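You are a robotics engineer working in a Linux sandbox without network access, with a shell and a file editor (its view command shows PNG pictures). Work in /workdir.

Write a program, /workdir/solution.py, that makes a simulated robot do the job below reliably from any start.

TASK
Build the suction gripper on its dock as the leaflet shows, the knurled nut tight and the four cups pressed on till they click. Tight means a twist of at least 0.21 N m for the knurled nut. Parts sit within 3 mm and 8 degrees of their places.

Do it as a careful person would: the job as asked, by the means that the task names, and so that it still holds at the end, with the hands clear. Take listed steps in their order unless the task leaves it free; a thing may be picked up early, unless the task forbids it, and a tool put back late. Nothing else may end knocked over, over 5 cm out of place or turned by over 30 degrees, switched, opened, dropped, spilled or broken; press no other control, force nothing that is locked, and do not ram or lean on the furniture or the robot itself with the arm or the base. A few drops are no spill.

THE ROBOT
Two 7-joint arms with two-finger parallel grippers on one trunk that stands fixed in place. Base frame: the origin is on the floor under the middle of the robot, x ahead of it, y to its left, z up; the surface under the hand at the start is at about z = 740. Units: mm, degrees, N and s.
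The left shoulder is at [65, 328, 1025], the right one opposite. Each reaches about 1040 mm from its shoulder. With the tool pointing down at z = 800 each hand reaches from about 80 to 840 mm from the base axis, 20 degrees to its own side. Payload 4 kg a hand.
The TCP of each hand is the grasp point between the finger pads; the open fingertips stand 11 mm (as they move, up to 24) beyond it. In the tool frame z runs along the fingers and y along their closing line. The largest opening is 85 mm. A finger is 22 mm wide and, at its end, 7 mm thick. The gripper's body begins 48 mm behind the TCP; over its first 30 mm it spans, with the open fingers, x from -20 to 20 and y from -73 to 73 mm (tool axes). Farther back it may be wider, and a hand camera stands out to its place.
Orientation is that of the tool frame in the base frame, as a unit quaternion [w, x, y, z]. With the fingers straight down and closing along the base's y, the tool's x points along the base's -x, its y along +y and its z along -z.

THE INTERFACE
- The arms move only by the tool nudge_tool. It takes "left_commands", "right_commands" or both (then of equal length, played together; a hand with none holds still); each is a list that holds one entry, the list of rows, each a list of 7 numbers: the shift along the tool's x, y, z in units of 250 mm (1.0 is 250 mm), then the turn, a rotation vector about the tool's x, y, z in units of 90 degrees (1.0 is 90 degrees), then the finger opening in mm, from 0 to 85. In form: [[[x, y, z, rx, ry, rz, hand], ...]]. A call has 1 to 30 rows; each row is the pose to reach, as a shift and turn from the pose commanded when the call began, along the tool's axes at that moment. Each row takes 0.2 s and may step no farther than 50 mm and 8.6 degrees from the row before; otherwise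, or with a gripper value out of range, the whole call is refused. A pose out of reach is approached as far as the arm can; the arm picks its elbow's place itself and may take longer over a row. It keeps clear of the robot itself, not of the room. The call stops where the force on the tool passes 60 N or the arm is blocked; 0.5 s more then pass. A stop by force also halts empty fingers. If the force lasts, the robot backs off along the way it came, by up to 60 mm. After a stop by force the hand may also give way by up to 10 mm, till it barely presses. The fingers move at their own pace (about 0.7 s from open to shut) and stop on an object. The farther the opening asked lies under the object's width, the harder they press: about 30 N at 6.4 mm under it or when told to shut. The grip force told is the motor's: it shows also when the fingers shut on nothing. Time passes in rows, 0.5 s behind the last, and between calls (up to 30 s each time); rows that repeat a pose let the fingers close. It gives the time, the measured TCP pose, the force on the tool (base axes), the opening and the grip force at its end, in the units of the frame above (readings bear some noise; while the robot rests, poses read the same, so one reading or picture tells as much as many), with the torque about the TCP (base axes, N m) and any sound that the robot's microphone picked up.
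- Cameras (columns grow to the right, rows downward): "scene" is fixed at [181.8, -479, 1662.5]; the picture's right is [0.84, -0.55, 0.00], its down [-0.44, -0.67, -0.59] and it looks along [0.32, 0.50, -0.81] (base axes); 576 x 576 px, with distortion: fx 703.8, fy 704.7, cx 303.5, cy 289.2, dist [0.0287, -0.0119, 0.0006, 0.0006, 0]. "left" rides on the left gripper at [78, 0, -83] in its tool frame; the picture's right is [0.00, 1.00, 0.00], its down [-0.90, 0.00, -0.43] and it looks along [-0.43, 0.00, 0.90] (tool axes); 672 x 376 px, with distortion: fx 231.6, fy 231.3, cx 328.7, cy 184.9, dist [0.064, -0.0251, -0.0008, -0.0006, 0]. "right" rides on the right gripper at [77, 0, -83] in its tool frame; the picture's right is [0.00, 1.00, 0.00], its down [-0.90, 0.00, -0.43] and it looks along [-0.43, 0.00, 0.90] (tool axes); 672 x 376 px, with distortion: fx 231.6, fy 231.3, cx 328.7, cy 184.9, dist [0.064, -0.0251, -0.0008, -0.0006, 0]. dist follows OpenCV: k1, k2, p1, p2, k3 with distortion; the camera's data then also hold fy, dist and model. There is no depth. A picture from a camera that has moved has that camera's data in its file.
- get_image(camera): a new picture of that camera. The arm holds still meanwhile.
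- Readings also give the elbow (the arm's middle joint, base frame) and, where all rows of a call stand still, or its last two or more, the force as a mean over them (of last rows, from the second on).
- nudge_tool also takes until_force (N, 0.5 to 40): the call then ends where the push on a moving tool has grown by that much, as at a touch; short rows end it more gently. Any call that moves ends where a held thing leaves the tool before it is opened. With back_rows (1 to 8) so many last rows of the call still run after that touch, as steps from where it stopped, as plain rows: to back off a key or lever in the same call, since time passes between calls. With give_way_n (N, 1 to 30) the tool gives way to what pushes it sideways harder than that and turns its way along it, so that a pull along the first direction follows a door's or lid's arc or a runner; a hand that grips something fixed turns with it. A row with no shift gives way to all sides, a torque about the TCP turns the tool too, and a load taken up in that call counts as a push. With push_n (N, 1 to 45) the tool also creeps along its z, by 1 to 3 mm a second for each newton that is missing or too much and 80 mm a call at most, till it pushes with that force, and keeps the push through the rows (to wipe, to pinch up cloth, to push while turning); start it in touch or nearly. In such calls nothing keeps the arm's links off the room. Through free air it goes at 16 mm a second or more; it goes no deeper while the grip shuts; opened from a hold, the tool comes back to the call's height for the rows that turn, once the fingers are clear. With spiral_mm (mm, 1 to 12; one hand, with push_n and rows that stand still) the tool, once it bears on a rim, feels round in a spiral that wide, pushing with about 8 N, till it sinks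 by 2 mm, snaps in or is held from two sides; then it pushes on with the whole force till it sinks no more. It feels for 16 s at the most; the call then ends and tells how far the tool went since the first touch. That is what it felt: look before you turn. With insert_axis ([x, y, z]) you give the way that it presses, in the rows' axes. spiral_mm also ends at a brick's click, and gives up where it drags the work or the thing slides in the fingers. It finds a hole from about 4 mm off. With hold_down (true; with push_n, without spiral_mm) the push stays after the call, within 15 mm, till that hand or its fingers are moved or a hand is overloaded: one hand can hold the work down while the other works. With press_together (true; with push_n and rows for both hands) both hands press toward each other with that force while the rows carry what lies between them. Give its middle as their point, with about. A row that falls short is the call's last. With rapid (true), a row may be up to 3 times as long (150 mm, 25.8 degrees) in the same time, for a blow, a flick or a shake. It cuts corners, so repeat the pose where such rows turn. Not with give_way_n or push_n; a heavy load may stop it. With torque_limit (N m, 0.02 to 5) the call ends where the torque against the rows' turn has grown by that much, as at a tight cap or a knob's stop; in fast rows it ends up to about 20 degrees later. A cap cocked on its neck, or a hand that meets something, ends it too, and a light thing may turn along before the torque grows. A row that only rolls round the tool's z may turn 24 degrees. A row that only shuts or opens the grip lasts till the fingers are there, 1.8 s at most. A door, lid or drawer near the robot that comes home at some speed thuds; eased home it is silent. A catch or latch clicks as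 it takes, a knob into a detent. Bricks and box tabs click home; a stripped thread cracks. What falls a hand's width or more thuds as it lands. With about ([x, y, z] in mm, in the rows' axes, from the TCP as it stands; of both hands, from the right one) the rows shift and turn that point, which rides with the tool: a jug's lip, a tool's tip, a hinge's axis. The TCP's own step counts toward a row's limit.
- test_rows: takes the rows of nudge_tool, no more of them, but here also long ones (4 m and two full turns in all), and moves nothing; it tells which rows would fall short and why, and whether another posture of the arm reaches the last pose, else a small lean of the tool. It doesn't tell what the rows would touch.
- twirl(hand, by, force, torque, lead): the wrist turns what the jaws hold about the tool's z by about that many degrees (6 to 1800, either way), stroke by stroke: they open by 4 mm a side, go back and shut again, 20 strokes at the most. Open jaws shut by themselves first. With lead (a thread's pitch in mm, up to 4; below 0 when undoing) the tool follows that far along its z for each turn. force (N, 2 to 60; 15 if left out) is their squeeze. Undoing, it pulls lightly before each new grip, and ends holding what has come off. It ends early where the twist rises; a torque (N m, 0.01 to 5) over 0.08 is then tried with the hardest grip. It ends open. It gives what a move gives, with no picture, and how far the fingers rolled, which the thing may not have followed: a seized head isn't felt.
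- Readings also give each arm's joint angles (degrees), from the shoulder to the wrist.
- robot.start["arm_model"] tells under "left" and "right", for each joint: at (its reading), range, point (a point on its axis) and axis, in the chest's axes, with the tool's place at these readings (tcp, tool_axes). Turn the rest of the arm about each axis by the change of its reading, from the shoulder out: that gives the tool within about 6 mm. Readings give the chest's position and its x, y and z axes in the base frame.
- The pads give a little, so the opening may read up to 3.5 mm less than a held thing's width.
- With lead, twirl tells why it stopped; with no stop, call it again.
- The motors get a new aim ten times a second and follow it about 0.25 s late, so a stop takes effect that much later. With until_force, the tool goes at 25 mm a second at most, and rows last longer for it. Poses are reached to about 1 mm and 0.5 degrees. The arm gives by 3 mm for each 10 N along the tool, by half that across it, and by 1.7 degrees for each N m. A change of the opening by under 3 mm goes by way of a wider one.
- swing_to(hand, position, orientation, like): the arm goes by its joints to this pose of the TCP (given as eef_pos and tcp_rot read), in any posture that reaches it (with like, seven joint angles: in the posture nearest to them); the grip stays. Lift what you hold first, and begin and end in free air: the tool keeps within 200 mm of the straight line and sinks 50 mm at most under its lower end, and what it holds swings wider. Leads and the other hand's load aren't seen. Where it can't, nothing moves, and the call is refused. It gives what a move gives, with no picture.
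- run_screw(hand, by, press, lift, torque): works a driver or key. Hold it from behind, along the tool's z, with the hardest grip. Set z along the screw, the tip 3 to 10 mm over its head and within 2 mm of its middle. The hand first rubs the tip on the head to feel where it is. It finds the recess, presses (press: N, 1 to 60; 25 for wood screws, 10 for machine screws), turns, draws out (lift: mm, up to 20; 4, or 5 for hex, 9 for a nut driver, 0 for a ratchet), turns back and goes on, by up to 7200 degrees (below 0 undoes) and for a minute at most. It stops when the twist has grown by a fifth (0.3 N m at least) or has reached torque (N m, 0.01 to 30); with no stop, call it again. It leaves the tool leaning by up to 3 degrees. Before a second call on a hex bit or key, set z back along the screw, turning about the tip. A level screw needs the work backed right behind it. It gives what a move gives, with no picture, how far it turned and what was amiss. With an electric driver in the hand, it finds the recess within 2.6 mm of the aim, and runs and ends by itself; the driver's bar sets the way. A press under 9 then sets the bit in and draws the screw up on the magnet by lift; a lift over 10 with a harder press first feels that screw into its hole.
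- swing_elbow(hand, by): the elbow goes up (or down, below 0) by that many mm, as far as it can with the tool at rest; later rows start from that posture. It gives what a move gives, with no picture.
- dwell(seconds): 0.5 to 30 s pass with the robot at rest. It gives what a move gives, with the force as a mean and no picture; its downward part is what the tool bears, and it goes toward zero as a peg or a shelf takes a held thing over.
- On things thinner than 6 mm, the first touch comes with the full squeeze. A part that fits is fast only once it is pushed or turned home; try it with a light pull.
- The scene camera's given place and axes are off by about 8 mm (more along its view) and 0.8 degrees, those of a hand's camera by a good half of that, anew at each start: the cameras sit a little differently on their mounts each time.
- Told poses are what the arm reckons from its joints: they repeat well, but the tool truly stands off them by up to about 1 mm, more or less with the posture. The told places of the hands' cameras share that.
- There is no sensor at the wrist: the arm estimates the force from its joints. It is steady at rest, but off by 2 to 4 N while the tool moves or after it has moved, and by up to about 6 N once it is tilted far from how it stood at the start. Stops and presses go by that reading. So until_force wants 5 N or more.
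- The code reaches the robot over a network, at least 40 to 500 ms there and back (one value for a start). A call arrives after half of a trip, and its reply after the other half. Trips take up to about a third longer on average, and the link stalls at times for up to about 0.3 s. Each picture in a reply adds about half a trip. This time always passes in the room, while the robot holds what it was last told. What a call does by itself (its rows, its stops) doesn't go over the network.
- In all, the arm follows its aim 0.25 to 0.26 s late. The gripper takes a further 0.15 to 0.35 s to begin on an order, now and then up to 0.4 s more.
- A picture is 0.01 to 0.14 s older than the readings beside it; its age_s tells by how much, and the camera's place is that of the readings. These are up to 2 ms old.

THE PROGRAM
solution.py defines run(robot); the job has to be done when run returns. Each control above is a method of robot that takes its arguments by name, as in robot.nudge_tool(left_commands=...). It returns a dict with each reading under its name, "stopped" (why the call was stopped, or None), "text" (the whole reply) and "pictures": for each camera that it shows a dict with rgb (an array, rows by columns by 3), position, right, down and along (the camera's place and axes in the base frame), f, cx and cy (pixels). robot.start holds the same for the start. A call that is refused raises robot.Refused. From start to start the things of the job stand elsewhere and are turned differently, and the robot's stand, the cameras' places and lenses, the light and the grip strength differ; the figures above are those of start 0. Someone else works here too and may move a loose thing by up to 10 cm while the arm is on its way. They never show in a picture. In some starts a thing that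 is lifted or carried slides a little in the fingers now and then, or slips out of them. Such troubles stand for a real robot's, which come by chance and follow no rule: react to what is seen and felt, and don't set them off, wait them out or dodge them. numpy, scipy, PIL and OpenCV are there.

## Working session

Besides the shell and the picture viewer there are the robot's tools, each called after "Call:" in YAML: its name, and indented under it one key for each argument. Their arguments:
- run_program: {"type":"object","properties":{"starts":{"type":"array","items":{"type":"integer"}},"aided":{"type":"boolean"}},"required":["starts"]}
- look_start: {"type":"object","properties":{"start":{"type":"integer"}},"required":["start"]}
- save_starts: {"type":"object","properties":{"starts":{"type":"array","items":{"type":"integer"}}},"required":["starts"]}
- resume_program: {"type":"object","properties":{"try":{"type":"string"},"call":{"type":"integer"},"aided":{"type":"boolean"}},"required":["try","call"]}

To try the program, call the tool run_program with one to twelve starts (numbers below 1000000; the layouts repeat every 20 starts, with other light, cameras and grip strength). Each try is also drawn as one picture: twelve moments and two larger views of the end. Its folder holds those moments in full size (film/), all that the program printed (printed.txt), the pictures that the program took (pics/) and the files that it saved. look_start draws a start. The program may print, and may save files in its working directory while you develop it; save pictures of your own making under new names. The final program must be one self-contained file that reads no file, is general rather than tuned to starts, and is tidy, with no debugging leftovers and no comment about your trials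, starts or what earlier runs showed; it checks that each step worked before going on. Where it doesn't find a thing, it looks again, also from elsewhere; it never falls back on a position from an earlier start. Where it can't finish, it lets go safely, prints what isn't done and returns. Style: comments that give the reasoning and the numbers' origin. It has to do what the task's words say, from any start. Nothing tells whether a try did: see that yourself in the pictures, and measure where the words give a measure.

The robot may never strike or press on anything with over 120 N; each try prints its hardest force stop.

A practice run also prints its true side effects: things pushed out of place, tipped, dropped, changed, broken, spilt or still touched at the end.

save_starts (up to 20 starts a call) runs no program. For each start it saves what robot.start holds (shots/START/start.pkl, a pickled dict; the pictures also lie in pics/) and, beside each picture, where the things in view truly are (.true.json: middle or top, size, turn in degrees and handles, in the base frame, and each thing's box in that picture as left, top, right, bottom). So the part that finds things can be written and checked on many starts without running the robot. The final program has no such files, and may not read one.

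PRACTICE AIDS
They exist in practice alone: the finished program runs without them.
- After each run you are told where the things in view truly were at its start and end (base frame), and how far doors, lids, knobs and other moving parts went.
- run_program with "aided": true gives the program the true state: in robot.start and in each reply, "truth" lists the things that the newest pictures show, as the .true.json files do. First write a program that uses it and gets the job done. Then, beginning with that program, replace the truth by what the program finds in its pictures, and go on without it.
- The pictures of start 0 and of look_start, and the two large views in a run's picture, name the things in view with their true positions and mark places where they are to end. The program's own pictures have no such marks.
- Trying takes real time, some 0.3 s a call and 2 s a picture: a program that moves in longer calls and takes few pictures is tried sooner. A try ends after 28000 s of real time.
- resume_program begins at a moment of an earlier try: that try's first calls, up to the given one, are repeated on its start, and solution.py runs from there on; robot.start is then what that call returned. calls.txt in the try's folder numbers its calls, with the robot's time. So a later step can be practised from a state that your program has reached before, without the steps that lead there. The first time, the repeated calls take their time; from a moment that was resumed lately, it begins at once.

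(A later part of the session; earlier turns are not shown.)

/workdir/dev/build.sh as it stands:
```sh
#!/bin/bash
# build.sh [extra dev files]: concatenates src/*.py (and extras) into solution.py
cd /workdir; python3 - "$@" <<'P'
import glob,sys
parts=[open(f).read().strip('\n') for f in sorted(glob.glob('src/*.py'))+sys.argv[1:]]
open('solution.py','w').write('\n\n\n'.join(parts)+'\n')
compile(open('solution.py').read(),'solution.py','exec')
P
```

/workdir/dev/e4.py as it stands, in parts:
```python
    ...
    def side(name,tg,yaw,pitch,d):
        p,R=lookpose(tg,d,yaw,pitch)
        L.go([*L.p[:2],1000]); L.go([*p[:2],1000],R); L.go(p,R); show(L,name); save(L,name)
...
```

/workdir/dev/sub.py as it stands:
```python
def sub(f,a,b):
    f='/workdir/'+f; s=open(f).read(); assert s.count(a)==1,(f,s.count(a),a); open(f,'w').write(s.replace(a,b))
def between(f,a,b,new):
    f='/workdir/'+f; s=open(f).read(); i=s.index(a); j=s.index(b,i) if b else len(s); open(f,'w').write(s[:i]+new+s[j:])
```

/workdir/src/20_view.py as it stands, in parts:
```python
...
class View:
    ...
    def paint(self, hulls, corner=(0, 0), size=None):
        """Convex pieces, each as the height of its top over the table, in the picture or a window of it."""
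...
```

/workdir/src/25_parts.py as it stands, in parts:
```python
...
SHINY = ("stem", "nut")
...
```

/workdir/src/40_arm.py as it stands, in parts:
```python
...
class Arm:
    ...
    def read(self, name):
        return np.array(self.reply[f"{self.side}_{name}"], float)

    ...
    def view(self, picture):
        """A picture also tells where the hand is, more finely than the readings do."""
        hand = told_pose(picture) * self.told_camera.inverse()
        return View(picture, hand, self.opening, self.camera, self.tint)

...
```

```bash
cd /workdir && cat src/60_job.py
```

```text
# ---------------------------------------------------------------- the job

SURVEY = [(380, 500), (680, 400), (680, 130), (380, 170)]  # each arm's camera over its half of the table
HOVER = 70.0  # over a grasp, where the camera has the part and its neighbours in sight
# How far over its seat a part is let go at the least. A push on a stem would tip the manifold, which lies loose
# till the nut is on, and it could fling the other stems off as it springs back. The nut's thread starts 10 mm up.
LET_GO = {"stem": 2, "nut": 9}
TOUCH = 8.0  # N; the force reading wanders by up to 4 N on the move
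MOST_MOVES, MOST_HITCHES = 90, 6  # in all, for 17 parts that may each need shifting; and for one step
NUT_TORQUE = 0.35  # N m; 0.21 is asked for, and the wrist's reading is rough


class Job:
    def __init__(self, robot):
        self.robot, self.room = robot, Room()
        self.arms = [Arm(robot, side) for side in ("left", "right")]
        self.planner = Planner(self.room, self.arms)
        self.pick, self.held = None, None  # the part in hand: how it was taken, and its pose in the hand
        self.plainness = 0.0  # the share of its edges that showed when it was gripped

    # ------------------------------------------------------------ getting about

    def body(self, arm, hand, gap):
        """Points of the hand at this pose, at its present opening and the coming one, and of its load."""
        if self.pick and self.pick.arm is arm:
            hold = self.pick.hold
            return np.vstack([hand_points(hand, hold.opening, hold.width), (hand * self.held)(self.pick.part.solid.skin)])
        return hand_points(hand, max(gap, arm.opening), min(gap, arm.opening))

    def route(self, arm, goals, gap, terrain):
        """The corners of a way through the goals, as low as leaves 15 mm under the hand and its load."""
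        corners = [arm.pose] + goals
        poses = [pose for a, b in zip(corners, corners[1:]) for pose in [a] + arm.steps(a, b, 15)]
        needs = [pose.p[2] + terrain.rise(self.body(arm, pose, gap), 9) + 12 for pose in poses]
        height = max([need for need, pose in zip(needs, poses) if need > pose.p[2]], default=0)
        corners = [arm.pose] + [Pose(at_height(pose.p, max(pose.p[2], height)), pose.R) for pose in corners] + goals[-1:]
        return [b for a, b in zip(corners, corners[1:]) if norm(b.p - a.p) + norm(turn_between(a.R, b.R)) > 0.01]

    def way(self, arm, goal, gap):
        """Where the straight route leaves the arm's reach, the hand comes upright before the shoulder and turns."""
        if apart(arm.pose.p, goal.p) < 6 and norm(turn_between(arm.pose.R, goal.R)) < 4:
            return [goal]
        terrain = Terrain(self.room.things)
        upright = [Pose((470, arm.sign * 250, CRUISE), pointing(yaw_and_lean(pose)[0])) for pose in (arm.pose, goal)]
        for goals in ([goal], [upright[0], goal], [upright[1], goal], upright + [goal]):
            corners = self.route(arm, goals, gap, terrain)
            if all(arm.reaches(pose, 2) for a, b in zip([arm.pose] + corners, corners) for pose in arm.steps(a, b, 30)):
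                break
        return corners

    def go(self, arm, goal, gap=None):
        """Takes the hand to the goal over all that is in the way, with the other hand parked."""
        for other in self.arms:
            if other is not arm and goal is not arm.park and apart(other.pose.p, other.park.p) > 20:
                self.go(other, other.park)
        gap = arm.gap if gap is None else gap
        stopped = arm.move(*self.way(arm, goal, gap), rest=2, gap=gap)
        if stopped == FELL_SHORT or arm.twisted:
            arm.untwist()
            stopped = arm.move(*self.way(arm, goal, gap), rest=2, gap=gap)
        if stopped == FELL_SHORT:
            arm.barred.append(goal)
        if stopped:
            raise Hitch(f"the {arm.side} arm stopped on its way: {stopped}")
        if goal.p[2] > TABLE + 80:
            arm.raise_elbow()

    def clear_pose(self, arm, hand, gap):
        """The pose, raised if need be till the hand is well clear of everything."""
        return hand.shifted(max(Terrain(self.room.things).rise(self.body(arm, hand, gap), 9) + 12, 0) * Z)

    # ------------------------------------------------------------ taking stock

    def survey(self):
        """Looks the table over, finds how each camera truly sits, and finds the things."""
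        room, views = self.room, {}
        for arm in self.arms:
            arm.swing(arm.park)
        for arm in self.arms:
            views[arm] = arm.sweep([overhead((x, arm.sign * y), 380) for x, y in SURVEY])
            arm.swing(arm.park)
            arm.tint, arm.camera = table_tint(views[arm]), camera_from_pads(views[arm], arm.camera)
            for view in views[arm]:
                view.adjust(arm.camera, arm.tint)
        everything = sum(views.values(), [])
        room.map_table(everything)
        for kinds, least_area in FIXTURES:
            room.discover_missing(everything, [(kinds, least_area)])
            if kinds[0] == "dock":
                self.search(kinds[:1], groups=FIXTURES[2:])
            if kinds[0] != "leaflet" and room.one(kinds[0]):
                arm, view = self.view_of(room.one(kinds[0]).middle, 380)
                views[arm].append(view)
                everything.append(view)
                room.confirm(everything, kinds, least_area)
        if not room.one("dock"):
            raise Trouble("the dock is nowhere to be seen")
        for arm in self.arms:
            arm.camera = camera_from_things(views[arm], arm.camera, room)
            for view in views[arm]:
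                view.adjust(arm.camera, arm.tint)
        for thing in room.things:
            room.replace(thing, best_of([room.refine(everything, thing, room.others(thing))]) or thing)
        room.discover_missing(everything)
        for part in room.loose():
            if part.merit < 0.9 and part in room.things:
                self.look_over(part.middle, part)
        self.search(ZONES)

    def view_of(self, point, height):
        """The arm that gets there best, and its picture of a place from this height."""
        options = []
        for arm, yaw, (lean, back) in itertools.product(
                self.arms, (0, -30, 30, -60, 60), ((25.4, 0.25), (25.4, 0.05), (25.4, 0.5), (25.4, 0.7), (0, -0.2))):
            # The camera stands back by a share of its height, so that the fingers hide nothing near the place.
            hand = overhead(at_height(point, 0) - back * height * towards(yaw), height, yaw, lean)
            if arm.reaches(hand):
                options.append((apart(arm.pose.p, hand.p) / 600 + abs(yaw) / 100 + abs(back - 0.25) * 3
                                + max(12 - arm.joints(hand)[1], 0) / 8, arm, hand))
        if not options:
            raise Hitch("a place to be looked at is out of reach")
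        _, arm, hand = min(options, key=lambda option: option[0])
        self.go(arm, self.clear_pose(arm, hand, 85), 85)
        return arm, arm.look()

    def look_over(self, point, part=None):
        self.room.update(self.view_of(point, 300)[1], part)

    def search(self, kinds, first=(), groups=None):
        """Looks from place after place till all things of these kinds are accounted for."""
        places = [(x, y * way) for x, way in ((540, 1), (330, -1), (750, 1)) for y in range(-480, 721, 240)]
        for point in [*first, *places]:
            if not any(self.room.missing(kind) for kind in kinds):
                break
            with contextlib.suppress(Hitch):
                if groups:
                    self.room.discover_missing([self.view_of(point, 380)[1]], groups)
                else:
                    self.look_over(point)

    # ------------------------------------------------------------ taking a part and putting it down

    def sight(self, pick):
        """Looks at a part from over the place where it is to be gripped."""
        arm, hand = pick.arm, pick.hand.shifted(HOVER * Z)
        wide = Terrain(self.room.things).rise(hand_points(hand, 85, pick.hold.opening), 9) < -10
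        self.go(arm, hand, 85 if wide else pick.hold.opening)
        missing = self.room.missing(pick.part.kind)
        self.room.update(arm.look(), pick.part)
        if self.room.missing(pick.part.kind) > missing:
            self.look_over(pick.part.middle)

    def take(self, pick):
        """Comes straight down round the part and grips it."""
        arm, hold = pick.arm, pick.hold
        self.go(arm, pick.hand.shifted(HOVER * Z), hold.opening)
        if abs(arm.opening - hold.opening) > 2:
            arm.grip(hold.opening)
        stopped = arm.move(pick.hand, pace=5, rest=1, until_force=TOUCH + 2)
        if not stopped and abs(arm.grip(0) - hold.width) < 3.5:
            view = arm.look()
            # The pads bring the part to the middle between them; otherwise it is where it stood.
            self.pick, self.held = pick, hold.part.shifted((view.hand.inverse() * pick.hand).p * [1, 0, 1])
            if self.see_in_hand(view, lifted=False) < 4:
                self.room.replace(pick.part, None)
                return
        # The next try is made from another side, after a look from above.
        self.let_go(arm, hold.opening)
        arm.barred.append(pick.hand)
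        self.look_over(pick.part.middle, pick.part)
        raise Hitch(f"the {pick.part.kind} is not in the fingers as planned")

    def let_go(self, arm, opening):
        """Opens the fingers and draws the hand straight up."""
        self.pick = self.held = None
        if arm.gap != opening:
            arm.grip(opening)
        arm.move(arm.pose.shifted(HOVER * Z), pace=25, rest=2)

    def check_held(self, plan):
        """If the part is no longer between the fingers, it is looked for."""
        pick, arm = self.pick, self.pick.arm
        if (arm.grip(0) if arm.reply["stopped"] else arm.opening) < pick.hold.width - 8:
            self.pick, self.held, fell_at = None, None, arm.pose.p
            if plan.step and apart(fell_at, plan.put.p) < 60:
                self.go(arm, self.clear_pose(arm, plan.put.shifted(HOVER * Z), pick.hold.opening), pick.hold.opening)
                self.inspect(arm, plan.step, slipped=True)
            self.search((pick.part.kind,), [fell_at])
            raise Hitch(f"the {pick.part.kind} slipped out of the fingers")

    def carry(self, plan, goal):
        """Takes the part in hand to the goal and returns a picture of it there."""
        arm = self.pick.arm
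        far = apart(arm.pose.p, goal.p)
        try:
            # It stays low for most of the way, so that it does not fall far if it slips.
            if far > 230 and goal.p[2] > arm.pose.p[2] + 90:
                near = arm.between(arm.pose, goal)(1 - 160 / far)
                near = self.clear_pose(arm, Pose(at_height(near.p, arm.pose.p[2] + 45), near.R), 0)
                if arm.reaches(near):
                    self.go(arm, near)
            self.go(arm, goal)
        finally:
            self.check_held(plan)
        return arm.look()

    def see_in_hand(self, view, lifted=True):
        """Finds how the part sits in the fingers.

        Returns how far its ends are from where the plan has them, or infinity if it can't be made out.
        """
        hold, solid, before = self.pick.hold, self.pick.part.solid, self.held
        down = -view.hand.R[2]
        across = np.cross(Y, down)

        def held(x):
            return (Pose(hold.contact + x[0] * across + x[1] * Y + x[2] * down, turn_by((0, x[3], x[4])))
                    * before.shifted(-hold.contact))

        targets = [(view, solid, lambda x: view.hand * held(x), view.cover([]))]
        spread = np.array([0.7, 0.4, 0.5, 1.2, 1e-3 if self.pick.part.kind in ROUND else 1])

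        def fit_from(acrosses, downs, tips, spread):
            starts = grid(acrosses, [0], downs, tips, [0])
            start = likeliest(targets, starts, np.mean(tips) * np.eye(5)[3])
            return fit_edges(targets, spread, (3, 2, 2, 1.5, 1), start=start)

        # One picture tells across from down but poorly, so only what can have happened is tried, the simplest
        # first. On the table the part may stand off to a side. In the air it may sink, or tip if it is knocked.
        x, support = fit_edges(targets, spread)
        self.note = [x, support]
        if lifted:
            rivals = [(fit_from([0], np.arange(-3, 14, 0.5), [0], spread * [0.4, 1, 2, 0.3, 1]), 0.04)]
            rivals += [(fit_from([0], np.arange(-6, 14), tip + np.arange(-15, 16, 3), 1.5 * spread), 0.15)
                       for tip in ([0] if max(support, rivals[0][0][1]) > 0.8 * self.plainness else range(-90, 91, 30))]
        else:
            rivals = [(fit_from(np.arange(-15, 15.1, 0.75), [0], [0], 1.5 * spread), 0.15)]
        self.note += rivals[0][0]
        x, support = max([((x, support), 0), *rivals], key=lambda entry: entry[0][1] - entry[1])[0]
        if not lifted:
            self.plainness = support
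        if support < 0.45 * self.plainness:
            return np.inf
        self.held = held(x)
        ends = np.array([0 * Z, solid.height * Z])
        return float(np.linalg.norm(self.held(ends) - hold.part(ends), axis=1).max())

    def accept_hold(self):
        """Plans on with the part as it sits in the fingers now."""
        self.pick = self.pick._replace(hold=self.pick.hold._replace(part=self.held))

    def set_down(self, plan=None):
        """Puts the part in hand on the table, where the plan has it or else on the nearest free spot."""
        arm, kind, solid = self.pick.arm, self.pick.part.kind, self.pick.part.solid
        for _ in range(3):
            if not plan:
                self.accept_hold()
                plan = self.planner.putting_away(self.pick)
            if not plan:
                raise Trouble(f"there is no place to set the {kind} down")
            put = plan.put
            if not 4 < self.see_in_hand(self.carry(plan, put.shifted(35 * Z))) < np.inf:
                break
            plan = None
        rise = max(TABLE + 0.3 - Thing(kind, put * self.held).foot,
                   Terrain(self.room.things).rise(hand_points(put, self.pick.hold.opening, self.pick.hold.width), 2) - 1)
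        arm.move(put.shifted(rise * Z), pace=4, rest=1, until_force=TOUCH)
        there = Thing(kind, arm.measured() * self.held)
        tilt = min(LOOKS[kind].tilts, key=lambda tilt: abs(tilt - there.pose.tilt))
        there = self.room.replace(None, Thing(kind, resting(solid, there.middle, tipped(there.yaw, tilt), TABLE)))
        self.let_go(arm, self.pick.hold.opening)
        self.room.update(arm.look(), there)
        self.search((kind,), [there.middle])

    # ------------------------------------------------------------ putting a part on the dock

    def aim(self, plan):
        """Brings the part over its seat and sees both in one picture.

        Returns the plan, made anew if the part has slid, and the hand's pose that has the part on its seat.
        """
        step = plan.step
        for _ in range(4):
            view = self.carry(plan, plan.put.shifted((TABLE + step.entry + 12 - (plan.put * self.held).p[2]) * Z))
            slid = self.see_in_hand(view)
            if slid < 3.5:
                seat = self.room.refit_gripper(view, step, [Thing(step.kind, view.hand * self.held)])
                seat, R = seat or self.room.seat(step), view.hand.R
                if step.kind not in ROUND:
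                    R = turn(Z, wrap(seat.yaw - (view.hand * self.held).yaw, 90)) @ R
                return plan, Pose(seat.p - R @ self.held.p, R)
            self.accept_hold()
            lean = upright_lean(self.held)
            plan = slid < np.inf and abs(lean) < (3 if step.kind == "nut" else 35) and self.planner.seating(
                self.pick._replace(hand=view.hand), lean, step, Terrain(self.room.things))
            if not plan:
                break
        raise Hitch(f"the {step.kind} has slid in the fingers")

    def lower(self, plan, seated, feel):
        """Lowers the part as far as it is to be held, feeling round for its hole if asked to.

        Returns whether it got there. A cup that stays on the barb's ridge, 7 mm up, is pressed home later.
        """
        arm, step = self.pick.arm, plan.step
        short = max((plan.put * self.pick.hold.part).p[2] - TABLE - step.seat, LET_GO.get(step.kind, 0))
        beyond = 3 if step.kind == "cup" else 0

        def down_to(leeway):
            off = arm.measured().p - seated.p - short * Z
            return norm(off[:2]) < 5 and -8 < off[2] < leeway

        arm.heard.discard("snap")
        arm.move(seated.shifted((step.entry - step.seat + 4) * Z), pace=5, rest=1)
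        for force in (TOUCH, TOUCH + 6):
            arm.move(seated.shifted((short - beyond) * Z), pace=2.5, until_force=force)
            self.check_held(plan)
            if "snap" in arm.heard if step.kind == "cup" else down_to(3):
                return True
        leeway = {"nut": 4, "cup": 8.5}.get(step.kind, 3)
        if feel and not down_to(leeway):
            arm.move(rest=2, push_n=12, spiral_mm=4, insert_axis=(-arm.pose.R[2]).tolist())
            self.check_held(plan)
        return down_to(leeway)

    def tighten(self):
        """Runs the nut down its thread of 1.5 mm pitch till the wrist feels the torque."""
        arm = self.pick.arm
        for _ in range(6):
            arm.call(self.robot.twirl, hand=arm.side, by=1080, force=15, torque=NUT_TORQUE, lead=1.5)
            arm.pose, arm.gap = arm.measured(), arm.opening
            if "rose to the torque" in arm.reply["text"]:
                return True
        return False

    def press_cup(self, arm, step):
        """Presses on the cup's top with the fingertips nearly shut. Returns whether it is down."""
        top, R = self.room.seat(step)(SHAPES["cup"].height * Z), arm.pose.R
        down = Pose(top - fingertips(8) * R[:, 2], R)
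        self.go(arm, down.shifted(25 * Z), 8)
        arm.move(down.shifted(-6 * Z), pace=2.5, until_force=20)
        pressed = "snap" in arm.heard or arm.measured().p[2] < down.p[2] + 2
        self.let_go(arm, 50)
        return pressed

    def inspect(self, arm, step, slipped=False):
        """Looks whether the step's part is home. One that is lodged over its seat counts as loose again."""
        room = self.room
        height = room.height_over_seat(arm.look(), step)
        if height is None:
            self.search((step.kind,), [room.seat(step).p])
            # A part that went in as it should and is nowhere else to be found is there after all.
            if slipped or not room.missing(step.kind):
                return
        elif step.kind == "cup":
            if "snap" not in arm.heard and not self.press_cup(arm, step):
                raise Trouble("a cup does not click")
        elif step.kind == "nut" and not slipped:
            if height > 6:
                raise Trouble("the nut got tight before it was down")
        elif step.kind == "nut" or height > 6:
            room.things.append(Thing(step.kind, room.seat(step).shifted(height * Z)))
            return
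        room.mount(step)

    def check_gripper(self):
        """Looks at the ports from above. A part that has left its port is to be put on again."""
        room = self.room
        _, view = self.view_of(room.one("dock").middle, 320)
        for arm in self.arms:
            arm.heard.discard("thud")
        room.update(view)
        for step in reversed(STEPS):
            if room.exposed(step) and room.height_over_seat(view, step) is None:
                room.replace(room.mounted.pop(step), None)
                room.discover_missing([view])
                self.search((step.kind,))
                if room.missing(step.kind):
                    room.mount(step)

    def insert(self, plan):
        """Puts the part in hand on the dock, lets go, and makes sure that it is home."""
        arm, step, opening = self.pick.arm, plan.step, self.pick.hold.opening
        for attempt in range(3):
            plan, seated = self.aim(plan)
            if self.lower(plan, seated, feel=attempt > 0):
                break
        else:
            raise Hitch(f"the {step.kind} does not go on")
        if step.kind == "nut" and not self.tighten():
            raise Trouble("the nut does not get tight")
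        self.let_go(arm, opening)
        self.inspect(arm, step)
        if step not in self.room.mounted:
            raise Hitch(f"the {step.kind} is not on its seat")

    # ------------------------------------------------------------ step by step

    def next_plan(self, step):
        """The next move towards the step, planned from a close look at the part that is to be taken."""
        plan = None
        for looks in range(6):
            if not any(part.kind == step.kind for part in self.room.loose()):
                self.search((step.kind,))
            plan = plan or self.planner.next_move(step)
            if not plan:
                for arm in self.arms:
                    arm.barred.clear()
                self.search(ZONES)
                raise Hitch(f"no {step.kind} is to be seen where a hand can get at it")
            pick = plan.pick
            self.sight(pick)
            plan = self.planner.revised(plan)
            # A look from where the hand will grip is the surest, so a changed plan gets another.
            if plan and (looks >= 2 or plan.pick.arm is pick.arm and apart(plan.pick.hand.p, pick.arm.pose.p) < 30
                         and norm(turn_between(plan.pick.hand.R, pick.hand.R)) < 50):
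                return plan
        raise Hitch(f"the pictures of the {pick.part.kind} do not agree")

    def do(self, step):
        """Makes one move towards the step: takes a part and puts it on the dock or on a better spot."""
        plan = self.next_plan(step)
        self.take(plan.pick)
        (self.insert if plan.step else self.set_down)(plan)

    def undone(self):
        return [step for step in STEPS if step not in self.room.mounted]

    def build(self):
        """Works through the leaflet, always at the first step that is not done."""
        hitches, in_doubt = Counter(), False
        for _ in range(MOST_MOVES):
            step = (self.undone() or STEPS[-1:])[0]
            try:
                if self.pick:
                    self.set_down()
                elif in_doubt or any("thud" in arm.heard for arm in self.arms):
                    self.check_gripper()
                    in_doubt = False
                elif self.undone():
                    self.do(step)
                    # What is in the ports is checked once all four are filled, before the next parts cover it.
                    in_doubt = step.port is not None and all(later.kind != step.kind for later in self.undone())
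                else:
                    return
            except (Hitch, self.robot.Refused) as hitch:
                hitches[step] += 1
                if hitches[step] > MOST_HITCHES:
                    raise Trouble(str(hitch)) from hitch
                print(f"Trying again: {hitch}.")
                in_doubt = True
        raise Trouble("the parts do not stay where they are put")

    def finish(self):
        """Sets down what is still in hand, right below if there is no better place, and parks the hands."""
        failures = (Hitch, Trouble, self.robot.Refused)
        with contextlib.suppress(*failures):
            if self.pick:
                self.set_down()
        with contextlib.suppress(*failures):
            if self.pick:
                arm = self.pick.arm
                arm.move(Pose(at_height(arm.pose.p, TABLE), arm.pose.R), pace=5, until_force=TOUCH)
                self.let_go(arm, self.pick.hold.opening)
        for arm in self.arms:
            with contextlib.suppress(*failures):
                self.go(arm, arm.park, 85)


def run(robot):
    job = Job(robot)
    try:
        job.survey()
        job.build()
    except (Hitch, Trouble, robot.Refused) as trouble:
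        print(f"Stopped: {trouble}.")
    finally:
        job.finish()
    left = Counter(step.kind for step in job.undone())
    print("Not done: " + ", ".join(f"{count} x {kind}" for kind, count in left.items()) if left else
          "The gripper is built.")
```

```bash
cd /workdir && cat dev/dbg.py dev/odd.sh dev/lg.sh dev/reg.py dev/sub.py; ls runs dev
```

```text
import pickle,time,sys,traceback,json
np.set_printoptions(precision=2,suppress=True,linewidth=200)
AB={'marker sleeve':'sleeve','bumper ring':'ring','manifold':'manifold','stem retainer':'retainer','bronze filter':'filter','cup stem':'stem','knurled nut':'nut','suction cup':'cup'}
class D: states=0; n=0; t=0; calls=0; truth=None; log=open('log.txt','w'); t0=time.time(); job=None
def log(*a):
    print('%6.1f c%d'%(D.t,D.calls),*a,file=D.log,flush=True)
class Spy:
    def __init__(s,robot): s.robot=robot; s.start=robot.start; s.Refused=robot.Refused
    def __getattr__(s,name):
        f=getattr(s.robot,name)
        def g(**k):
            if D.t>2400: raise SystemError('too long')
            r=f(**k); D.calls+=1; D.t=r.get('t',D.t)
            if name=='get_image': D.P=r['pictures'][k['camera']]; D.truth=r.get('truth')
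            elif name!='test_rows':
                side=k.get('hand') or ('left' if 'left_commands' in k else 'right')
                ex={a:b for a,b in r.items() if not a.startswith(('left','right','chest','stopped')) and a not in('t','text','pictures','truth')}
                if r['stopped'] or ex or 'short' in r['text'] or name not in('nudge_tool','swing_to') or (len(k)>1 and name!='swing_to'):
                    log('     ',name,{a:b for a,b in k.items() if a in('until_force','push_n','spiral_mm','by')},np.array(r[side+'_eef_pos']),'F',np.array(r[side+'_force']),'gap',r[side+'_finger_gap'],'j',np.round(r[side+'_joint angles']).astype(int),ex or '',(r['stopped'] or '').replace('the force on the tool changed by as much as was asked','FELT').split(';')[0][:150],[l[:200] for l in r['text'].split('\n') if 'short' in l or 'spiral' in l or 'twist' in l] or '')
            return r
        return g
_view=Arm.view
def _view_and_save(self,P):
    v=_view(self,P); D.n+=1; Q=dict(P); Q['rgb']=cv2.imencode('.png',np.asarray(Q['rgb']))[1]; j=D.job
    Q.update(gap=v.gap,hand=(v.hand.p,v.hand.R),camera=(self.camera.p,self.camera.R),tint=self.tint,side=self.side,truth=D.truth,
             things=[(t.kind,t.pose.p,t.pose.R) for t in j.room.things],mounted={tuple(s):j.room.things.index(t) for s,t in j.room.mounted.items()},twist=j.room.twist,
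             held=j.held and (j.pick.part.kind,j.held.p,j.held.R,j.pick.hold.contact,j.pick.hold.width))
    v.name='v%03d'%D.n; pickle.dump(Q,open(v.name+'.pkl','wb')); log('   look',v.name,self.side,v.hand.p,'gap',v.gap)
    return v
Arm.view=_view_and_save
def true_of(t):
    c=[u for u in D.truth or [] if AB.get(u['name'])==t.kind]
    u=min(c,key=lambda u:norm(np.array(u['centre'])-t.middle),default=None)
    return '' if u is None or (t.kind=='cup' and len(c)<4 and norm(np.array(u['centre'])-t.middle)>45) else 'TRUE %s tilt %s err %s'%(u['centre'],u['tilt'],(t.middle-u['centre']).round(1))
def desc(t): return '%s %s tilt %.1f yaw %.1f m%.2f'%(t.kind,t.middle.round(1),t.pose.tilt,t.yaw,t.merit)
def wrapm(cls,name,before=None,after=None):
    f=getattr(cls,name)
    def g(self,*a,**k):
        t0=time.time(); b=before(self,*a,**k) if before else None
        r=f(self,*a,**k)
        if after: after(self,r,b,time.time()-t0,*a,**k)
        return r
    setattr(cls,name,g)
def showplan(self,plan,b,dt,step):
    if not plan: return log('PLAN none',step)
    k=plan.pick; y,l=yaw_and_lean(k.hand); y2,l2=yaw_and_lean(plan.put); e=Thing(k.part.kind,plan.put*k.hold.part)
    log('PLAN %s %s %s t%.0f c%.1f/%.1f y%.0f l%.0f w%.0f tip%.1f -> %s y%.0f l%.0f (%.1fs)'%(k.arm.side[0],k.part.kind,k.part.middle.round(1),k.part.pose.tilt,k.cost,plan.cost,wrap(y),l,k.hold.width,k.hold.part.local(fingertips(k.hold.width)*Z)[2],'port %s +%.1f'%(step.port,e.foot-740-plan.step.seat) if plan.step else '%s t%.0f +%.1f'%(e.middle[:2].round(),e.pose.tilt,e.foot-740),wrap(y2),l2,dt))
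wrapm(Planner,'next_move',None,showplan)
wrapm(Planner,'revised',None,lambda self,p,b,dt,old:showplan(self,p,b,dt,old.step))
def upd(self,r,b,dt,view,part=None):
    for t in self.things:
        if t not in b:
            o=min((u for u in b if u.kind==t.kind),key=lambda u:apart(u.middle,t.middle),default=None)
            if o is None or o is part or apart(o.middle,t.middle)>3 or abs(o.pose.tilt-t.pose.tilt)>10: log('    now',desc(t),'moved %.1f'%apart(o.middle,t.middle) if o else 'new',true_of(t))
    for o in b:
        if o not in self.things and not any(t.kind==o.kind and apart(t.middle,o.middle)<6 for t in self.things): log('    GONE',desc(o),true_of(o))
wrapm(Room,'update',lambda self,*a,**k:list(self.things),upd)
def inhand(self,r,b,dt,view,lifted=True):
    t=Thing(self.pick.part.kind,view.hand*self.held); x,s1,y,s2=self.note; log('    in hand %.1f'%r,x.round(1),'%.2f'%s1,y.round(1),'%.2f'%s2,true_of(t))
wrapm(Job,'see_in_hand',None,inhand)
wrapm(Room,'refit_gripper',lambda self,v,step,f:self.seat(step),lambda self,r,b,dt,v,step,f:log('    seat',r and (r.p.round(1),(r.p-b.p).round(1),'yaw %.1f twist %.1f'%(r.yaw,self.twist)),'s%.2f'%self.support))
wrapm(Room,'height_over_seat',None,lambda self,r,b,dt,v,step:log('    HOME' if r is not None and r<6 else '    NOT HOME',step.kind,np.hstack(self.note),true_of(Thing(step.kind,self.seat(step)))))
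wrapm(Job,'lower',None,lambda self,r,b,dt,plan,seated,feel:log('  lower' if r else '  LOWER FAILED',plan.step.kind,'off',self.pick and self.pick.arm.measured().p-seated.p))
wrapm(Room,'confirm',lambda self,v,k,l:self.one(k[0]),lambda self,r,b,dt,v,k,l:log('  confirm',desc(b),'->',desc(self.one(k[0])),'%.0fs'%dt))
wrapm(Arm,'untwist',lambda self:log('UNTWIST',self.read('joint angles')))
_print=print
def print(*a,**k):
    if 'file' not in k: log('PRINT',*a)
    _print(*a,**k)
wrapm(Job,'search',lambda self,kinds,first=(),groups=None:[k for k in kinds if self.room.missing(k)] and log('SEARCH',[k for k in kinds if self.room.missing(k)]))
def surveyed(self,r,b,dt):
    for a in self.arms: log(a.side,a.camera.p-CAMERA.p,turn_between(CAMERA.R,a.camera.R),a.tint)
    for t in self.room.things: log('  ',desc(t))
    log('survey real %.0f s'%dt)
wrapm(Job,'survey',None,surveyed)
def save_state(self,step):
    r=self.room; pp=lambda P:(P.p,P.R); log('==== STEP',STEPS.index(step),tuple(step),'real %.0f'%(time.time()-D.t0))
    pickle.dump(dict(step=STEPS.index(step),calls=D.calls,t=D.t,inland=r.inland,twist=r.twist,things=[(t.kind,pp(t.pose),t.merit) for t in r.things],mounted={STEPS.index(s):r.things.index(t) for s,t in r.mounted.items()},
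        arms=[dict(shoulder=a.shoulder,offset=a.offset,pose=pp(a.pose),gap=a.gap,camera=pp(a.camera),told_camera=pp(a.told_camera),tint=a.tint) for a in self.arms]),open('state%03d.pkl'%(D.calls if D.states else 0),'wb')); D.states+=(1)
wrapm(Job,'do',save_state)
wrapm(Job,'check_gripper',lambda self:log('CHECK'))
RESUME=None
_init=Job.__init__
def _init2(self,robot):
    D.job=self
    if RESUME:
        st=pickle.load(open('/workdir/start0_state.pkl' if 0 else RESUME,'rb')); s0=pickle.load(open('/workdir/shots/0/start.pkl','rb'))
        robot.start=dict(robot.start,arm_model=s0['arm_model'],pictures=s0['pictures'])
    _init(self,Spy(robot))
    if RESUME:
        r=self.room; r.inland,r.twist=st['inland'],st['twist']
        for k,p,m in st['things']: r.things.append(Thing(k,Pose(*p))); r.things[-1].merit=m
        r.mounted={STEPS[i]:r.things[j] for i,j in st['mounted'].items()}; D.calls=st['calls']
        for a,d in zip(self.arms,st['arms']):
            for k,v in d.items(): setattr(a,k,Pose(*v) if isinstance(v,tuple) else v)
        self.survey=lambda:None
Job.__init__=_init2
_run=run
def run(robot):
    try: _run(robot)
    except Exception: log(traceback.format_exc()); print(traceback.format_exc().strip().split('\n')[-1][:150])
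    log('END real %.0f cpu %.0f'%(time.time()-D.t0,time.process_time()))
#!/bin/bash
# odd.sh run...: the unusual lines
for r in "$@"; do echo "== $r"; /workdir/dev/lg.sh $r 175 | grep -E 'PRINT|heard.: .[^s]|FAILED|NOT HOME|SEARCH|END|GONE|UNTW|short|Error|PLAN.*\] t[0-9]+ \+|moved ([1-9][0-9]+|[6-9])\.|new|in hand ([3-9]|inf|[1-9][0-9])|seat None|left the tool'; done
#!/bin/bash
# lg.sh run: the log without the routine lines
grep -v -E 'swing_elbow|   look |nudge_tool \{.until_force.: [0-9.]+\} .*\]   $' /workdir/runs/$1/log.txt | cut -c1-${2:-210} | sed 's/array//g; s/   */ /g'
exec(open('/workdir/dev/tools.py').read().replace("exec(compile(SRC","SRC=SRC.replace('[0.6, 0.6, 1]','[%s, %s, 1]'%(sys.argv[1],sys.argv[1])); exec(compile(SRC"))
cal=pickle.load(open('/workdir/tmp/cal.pkl','rb'))
for s in range(20):
    vs=survey_views(s)
    for v in vs: c=cal[s,v.side]; v.adjust(Pose(c[0],c[1]),c[2])
    R=Room(); R.map_table(vs); R.things=[Thing(k,Pose(p,r)) for k,p,r in pickle.load(open('/workdir/tmp/all%d.pkl'%s,'rb')) if k not in('sleeve','nut','stem')]
    if R.one('leaflet'): R.fence_off_leaflet()
    R.discover_missing(vs,PARTS[-1:]); out=[]
    for t in truth(s):
        k=AB[t['name']]; c=np.array(t['centre'])
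        if k in('sleeve','nut','stem'):
            o=min((u for u in R.things if u.kind==k),key=lambda u:apart(u.middle,c),default=None)
            if o is None or apart(o.middle,c)>5 or abs(o.pose.tilt-t['tilt'])>20: out.append('%s t%d %s'%(k,t['tilt'],o and 'e%.0f t%.0f m%.2f'%(apart(o.middle,c),o.pose.tilt,o.merit)))
    if out: print(s,out,flush=True)
def sub(f,a,b):
    f='/workdir/'+f; s=open(f).read(); assert s.count(a)==1,(f,s.count(a),a); open(f,'w').write(s.replace(a,b))
def between(f,a,b,new):
    f='/workdir/'+f; s=open(f).read(); i=s.index(a); j=s.index(b,i) if b else len(s); open(f,'w').write(s[:i]+new+s[j:])
dev:
build.sh
dbg.py
dims.py
dry.py
e1.py
e2.py
e3.py
e4.py
geo.py
h1.py
h2.py
h3.py
h4.py
h5.py
h6.py
h7.py
inhand.py
lg.sh
lib0.py
lying.py
mont.py
odd.sh
p1.py
p2.py
p3.py
p4.py
p5.py
p6.py
p7.py
p8.py
reg.py
s1.py
show.py
sub.py
t1.py
t2.py
t3.py
tools.py

runs:
002_start0
003_start0
004_start0
005_start0
006_start0
007_start0
008_start0
009_start0
009_start1
009_start2
009_start3
009_start4
009_start5
009_start6
009_start7
009_start8
009_start9
010_start10
010_start11
010_start12
010_start13
010_start14
010_start15
010_start16
010_start17
010_start18
010_start19
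011_start0
011_start2
012_start0
012_start1
012_start2
012_start4
013_start1
013_start2
013_start3
013_start5
014_start1
014_start10
014_start11
014_start12
014_start13
014_start14
014_start15
014_start16
014_start4
014_start6
014_start7
014_start9
015_start1
015_start6
```

```bash
cd /workdir && python3 - <<'P'
exec(open('dev/sub.py').read())
between('src/30_finding.py','    if thing.kind in SHINY:\n','    return corner, inside, band','''    if thing.kind in SHINY and not thing.lies:
        # Steep walls of bright metal mirror the table, so only the faces on top are grey.
        tops = [hull[hull[:, 2] > hull[:, 2].max() - 0.5] for hull in thing.hulls]
        inside &= view.paint(tops, corner, size) == heights
    elif thing.kind == "stem":
        # Of a lying stem, it is a strip along the upper side.
        inside = view.paint([thing.pose(hull * [0.6, 0.6, 1]) for hull in thing.solid.hulls], corner, size) > 0
''')
P
dev/build.sh dev/dbg.py && export OMP_NUM_THREADS=1 && time python3 dev/reg.py 0.6
```

```text
4 ['nut t0 e8 t0 m1.06']
9 ['stem t0 e6 t0 m1.15']
16 ['nut t0 None']
19 ['stem t0 e263 t0 m1.15']
real	1m32.546s
user	1m32.608s
sys	0m0.983s
```

Call:
run_program:
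  starts: [7,9,10,12]
  aided: true

```text
start 7: the program ran to its end; ended at 1090 s after 334 calls; force stops 0; side effects: none; picture: runs/016_start7/film.png
truly, at the start (base frame, mm): marker sleeve middle [418.0, 147.0, 763.0], turned 98.0 degrees; bumper ring middle [758.0, 84.0, 749.0], turned 75.0 degrees; manifold middle [632.0, 476.0, 756.0], turned 112.0 degrees; stem retainer middle [694.0, 234.0, 749.0], turned -42.0 degrees; bronze filter middle [426.0, -268.0, 749.0], turned -117.0 degrees; cup stem middle [678.0, -19.0, 765.0], turned 100.0 degrees; bronze filter middle [608.0, -276.0, 763.0], turned 20.0 degrees; cup stem middle [349.0, -228.0, 765.0], turned -148.0 degrees; bronze filter middle [533.0, -285.0, 763.0], turned -147.0 degrees; cup stem middle [605.0, 28.0, 765.0], turned 121.0 degrees; bronze filter middle [560.0, -94.0, 763.0], turned 162.0 degrees; cup stem middle [575.0, -380.0, 765.0], turned -110.0 degrees; knurled nut middle [658.0, 58.0, 747.0], turned 62.0 degrees; suction cup middle [509.0, -373.0, 758.0], turned -18.0 degrees; suction cup middle [725.0, -304.0, 758.0], turned 131.0 degrees; suction cup middle [503.0, -42.0, 757.0], turned 91.0 degrees
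truly, at the end (base frame, mm): marker sleeve middle [536.0, 50.0, 785.0], turned 106.0 degrees; bumper ring middle [537.0, 49.0, 817.0], turned 74.0 degrees; manifold middle [537.0, 50.0, 844.0], turned 91.0 degrees; stem retainer middle [536.0, 50.0, 877.0], turned -89.0 degrees; cup stem middle [537.0, -2.0, 876.0], turned 99.0 degrees; cup stem middle [536.0, 103.0, 876.0], turned -151.0 degrees; cup stem middle [588.0, 50.0, 876.0], turned 118.0 degrees; cup stem middle [485.0, 50.0, 876.0], turned -112.0 degrees; knurled nut middle [537.0, 50.0, 893.0], turned 37.0 degrees; suction cup middle [536.0, 103.0, 908.0], turned -18.0 degrees; suction cup middle [537.0, -2.0, 908.0], turned 130.0 degrees; suction cup middle [588.0, 50.0, 908.0], turned 84.0 degrees; suction cup middle [485.0, 50.0, 908.0], turned 119.0 degrees
Trying again: the sleeve is not in the fingers as planned.
The gripper is built.

start 9: the program ran to its end; ended at 965 s after 330 calls; force stops 0; side effects: none; picture: runs/016_start9/film.png
truly, at the start (base frame, mm): marker sleeve middle [703.0, 101.0, 763.0], turned -157.0 degrees; bumper ring middle [491.0, 226.0, 749.0], turned 165.0 degrees; manifold middle [528.0, 456.0, 756.0], turned -24.0 degrees; stem retainer middle [643.0, 246.0, 749.0], turned -36.0 degrees; bronze filter middle [431.0, -38.0, 749.0], turned 134.0 degrees; cup stem middle [615.0, 87.0, 765.0], turned -172.0 degrees; bronze filter middle [535.0, -105.0, 763.0], turned 158.0 degrees; cup stem middle [594.0, -346.0, 765.0], turned -129.0 degrees; bronze filter middle [437.0, 48.0, 749.0], turned 175.0 degrees; cup stem middle [736.0, -92.0, 765.0], turned -46.0 degrees; bronze filter middle [584.0, -228.0, 763.0], turned 107.0 degrees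; cup stem middle [719.0, 26.0, 765.0], turned -151.0 degrees; knurled nut middle [468.0, 318.0, 747.0], turned -175.0 degrees; suction cup middle [720.0, -158.0, 758.0], turned 149.0 degrees; suction cup middle [538.0, 11.0, 758.0], turned 172.0 degrees; suction cup middle [569.0, -279.0, 772.0], turned -69.0 degrees
truly, at the end (base frame, mm): marker sleeve middle [537.0, 101.0, 785.0], turned -159.0 degrees; bumper ring middle [537.0, 101.0, 817.0], turned 167.0 degrees; manifold middle [537.0, 100.0, 844.0], turned 1.0 degrees; stem retainer middle [537.0, 101.0, 877.0], turned -89.0 degrees; cup stem middle [588.0, 102.0, 876.0], turned -169.0 degrees; cup stem middle [535.0, 153.0, 876.0], turned -131.0 degrees; cup stem middle [537.0, 48.0, 876.0], turned -46.0 degrees; cup stem middle [484.0, 99.0, 876.0], turned -152.0 degrees; knurled nut middle [537.0, 100.0, 893.0], turned 159.0 degrees; suction cup middle [537.0, 48.0, 908.0], turned 148.0 degrees; suction cup middle [588.0, 102.0, 908.0], turned -64.0 degrees; suction cup middle [484.0, 99.0, 908.0], turned -69.0 degrees; suction cup middle [535.0, 153.0, 908.0], turned -61.0 degrees
Trying again: the ring is not in the fingers as planned.
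The gripper is built.

start 10: the program ran to its end; ended at 1136 s after 381 calls; force stops 0; side effects: none; picture: runs/016_start10/film.png
truly, at the start (base frame, mm): marker sleeve middle [545.0, 207.0, 763.0], turned 21.0 degrees; bumper ring middle [829.0, 52.0, 749.0], turned 27.0 degrees; manifold middle [637.0, 521.0, 756.0], turned -79.0 degrees; stem retainer middle [712.0, 327.0, 749.0], turned -58.0 degrees; bronze filter middle [615.0, 178.0, 749.0], turned 143.0 degrees; cup stem middle [457.0, -31.0, 765.0], turned -54.0 degrees; bronze filter middle [616.0, -179.0, 763.0], turned 26.0 degrees; cup stem middle [498.0, -335.0, 765.0], turned -70.0 degrees; bronze filter middle [758.0, -130.0, 763.0], turned 81.0 degrees; cup stem middle [602.0, -368.0, 765.0], turned -53.0 degrees; bronze filter middle [783.0, -254.0, 749.0], turned -76.0 degrees; cup stem middle [432.0, -192.0, 765.0], turned -96.0 degrees; knurled nut middle [710.0, 116.0, 747.0], turned -89.0 degrees; suction cup middle [547.0, 3.0, 758.0], turned 44.0 degrees; suction cup middle [665.0, -116.0, 772.0], turned 28.0 degrees; suction cup middle [823.0, -215.0, 758.0], turned -149.0 degrees
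truly, at the end (base frame, mm): bumper ring middle [637.0, 101.0, 817.0], turned -31.0 degrees; manifold middle [637.0, 101.0, 844.0], turned -90.0 degrees; stem retainer middle [638.0, 101.0, 877.0], turned -90.0 degrees; cup stem middle [689.0, 100.0, 876.0], turned -54.0 degrees; cup stem middle [637.0, 48.0, 876.0], turned -29.0 degrees; cup stem middle [585.0, 101.0, 876.0], turned -53.0 degrees; cup stem middle [637.0, 152.0, 876.0], turned -98.0 degrees; knurled nut middle [637.0, 100.0, 893.0], turned -114.0 degrees; suction cup middle [689.0, 100.0, 908.0], turned 44.0 degrees; suction cup middle [637.0, 152.0, 908.0], turned 28.0 degrees; suction cup middle [637.0, 48.0, 908.0], turned -169.0 degrees; suction cup middle [585.0, 101.0, 908.0], turned 147.0 degrees
Trying again: the stem slipped out of the fingers.
The gripper is built.

start 12: the program ran to its end; ended at 941 s after 360 calls; force stops 0; side effects: none; picture: runs/016_start12/film.png
truly, at the start (base frame, mm): marker sleeve middle [622.0, 234.0, 763.0], turned -107.0 degrees; bumper ring middle [484.0, 342.0, 749.0], turned -116.0 degrees; manifold middle [617.0, 594.0, 756.0], turned 149.0 degrees; stem retainer middle [683.0, 370.0, 749.0], turned -40.0 degrees; bronze filter middle [763.0, -228.0, 749.0], turned -37.0 degrees; cup stem middle [554.0, 298.0, 765.0], turned -36.0 degrees; bronze filter middle [665.0, 179.0, 749.0], turned -174.0 degrees; cup stem middle [628.0, 82.0, 765.0], turned 32.0 degrees; bronze filter middle [560.0, 110.0, 759.0], turned 27.0 degrees; cup stem middle [459.0, 70.0, 765.0], turned 125.0 degrees; bronze filter middle [750.0, -45.0, 749.0], turned -162.0 degrees; cup stem middle [768.0, 77.0, 765.0], turned -53.0 degrees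; knurled nut middle [394.0, 287.0, 747.0], turned 106.0 degrees; suction cup middle [726.0, -291.0, 758.0], turned -26.0 degrees; suction cup middle [740.0, 185.0, 758.0], turned -2.0 degrees; suction cup middle [572.0, -210.0, 772.0], turned -79.0 degrees
truly, at the end (base frame, mm): marker sleeve middle [587.0, 151.0, 785.0], turned -105.0 degrees; bumper ring middle [587.0, 150.0, 817.0], turned -112.0 degrees; manifold middle [587.0, 151.0, 844.0], turned -180.0 degrees; stem retainer middle [683.0, 370.0, 749.0], turned -40.0 degrees; bronze filter middle [587.0, 203.0, 841.0], turned -79.0 degrees; cup stem middle [554.0, 298.0, 765.0], turned -36.0 degrees; bronze filter middle [638.0, 151.0, 841.0], turned -174.0 degrees; cup stem middle [628.0, 82.0, 765.0], turned 32.0 degrees; bronze filter middle [488.0, 81.0, 748.0], turned 45.0 degrees; cup stem middle [400.0, 1.0, 765.0], turned 115.0 degrees; bronze filter middle [534.0, 151.0, 841.0], turned 123.0 degrees; cup stem middle [768.0, 77.0, 765.0], turned -53.0 degrees; knurled nut middle [394.0, 287.0, 747.0], turned 106.0 degrees; suction cup middle [726.0, -291.0, 758.0], turned -26.0 degrees; suction cup middle [740.0, 185.0, 758.0], turned -2.0 degrees; suction cup middle [572.0, -210.0, 772.0], turned -79.0 degrees
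Trying again: the filter slipped out of the fingers.
Trying again: the filter slipped out of the fingers.
Trying again: the filter is not in the fingers as planned.
Trying again: the filter is not in the fingers as planned.
Trying again: the filter is not in the fingers as planned.
Trying again: the filter is not in the fingers as planned.
Trying again: no filter is to be seen where a hand can get at it.
Trying again: no filter is to be seen where a hand can get at it.
Trying again: no filter is to be seen where a hand can get at it.
Trying again: no filter is to be seen where a hand can get at it.
Trying again: no filter is to be seen where a hand can get at it.
Trying again: no filter is to be seen where a hand can get at it.
Stopped: no filter is to be seen where a hand can get at it.
Not done: 1 x filter, 4 x stem, 1 x retainer, 1 x nut, 4 x cup
```

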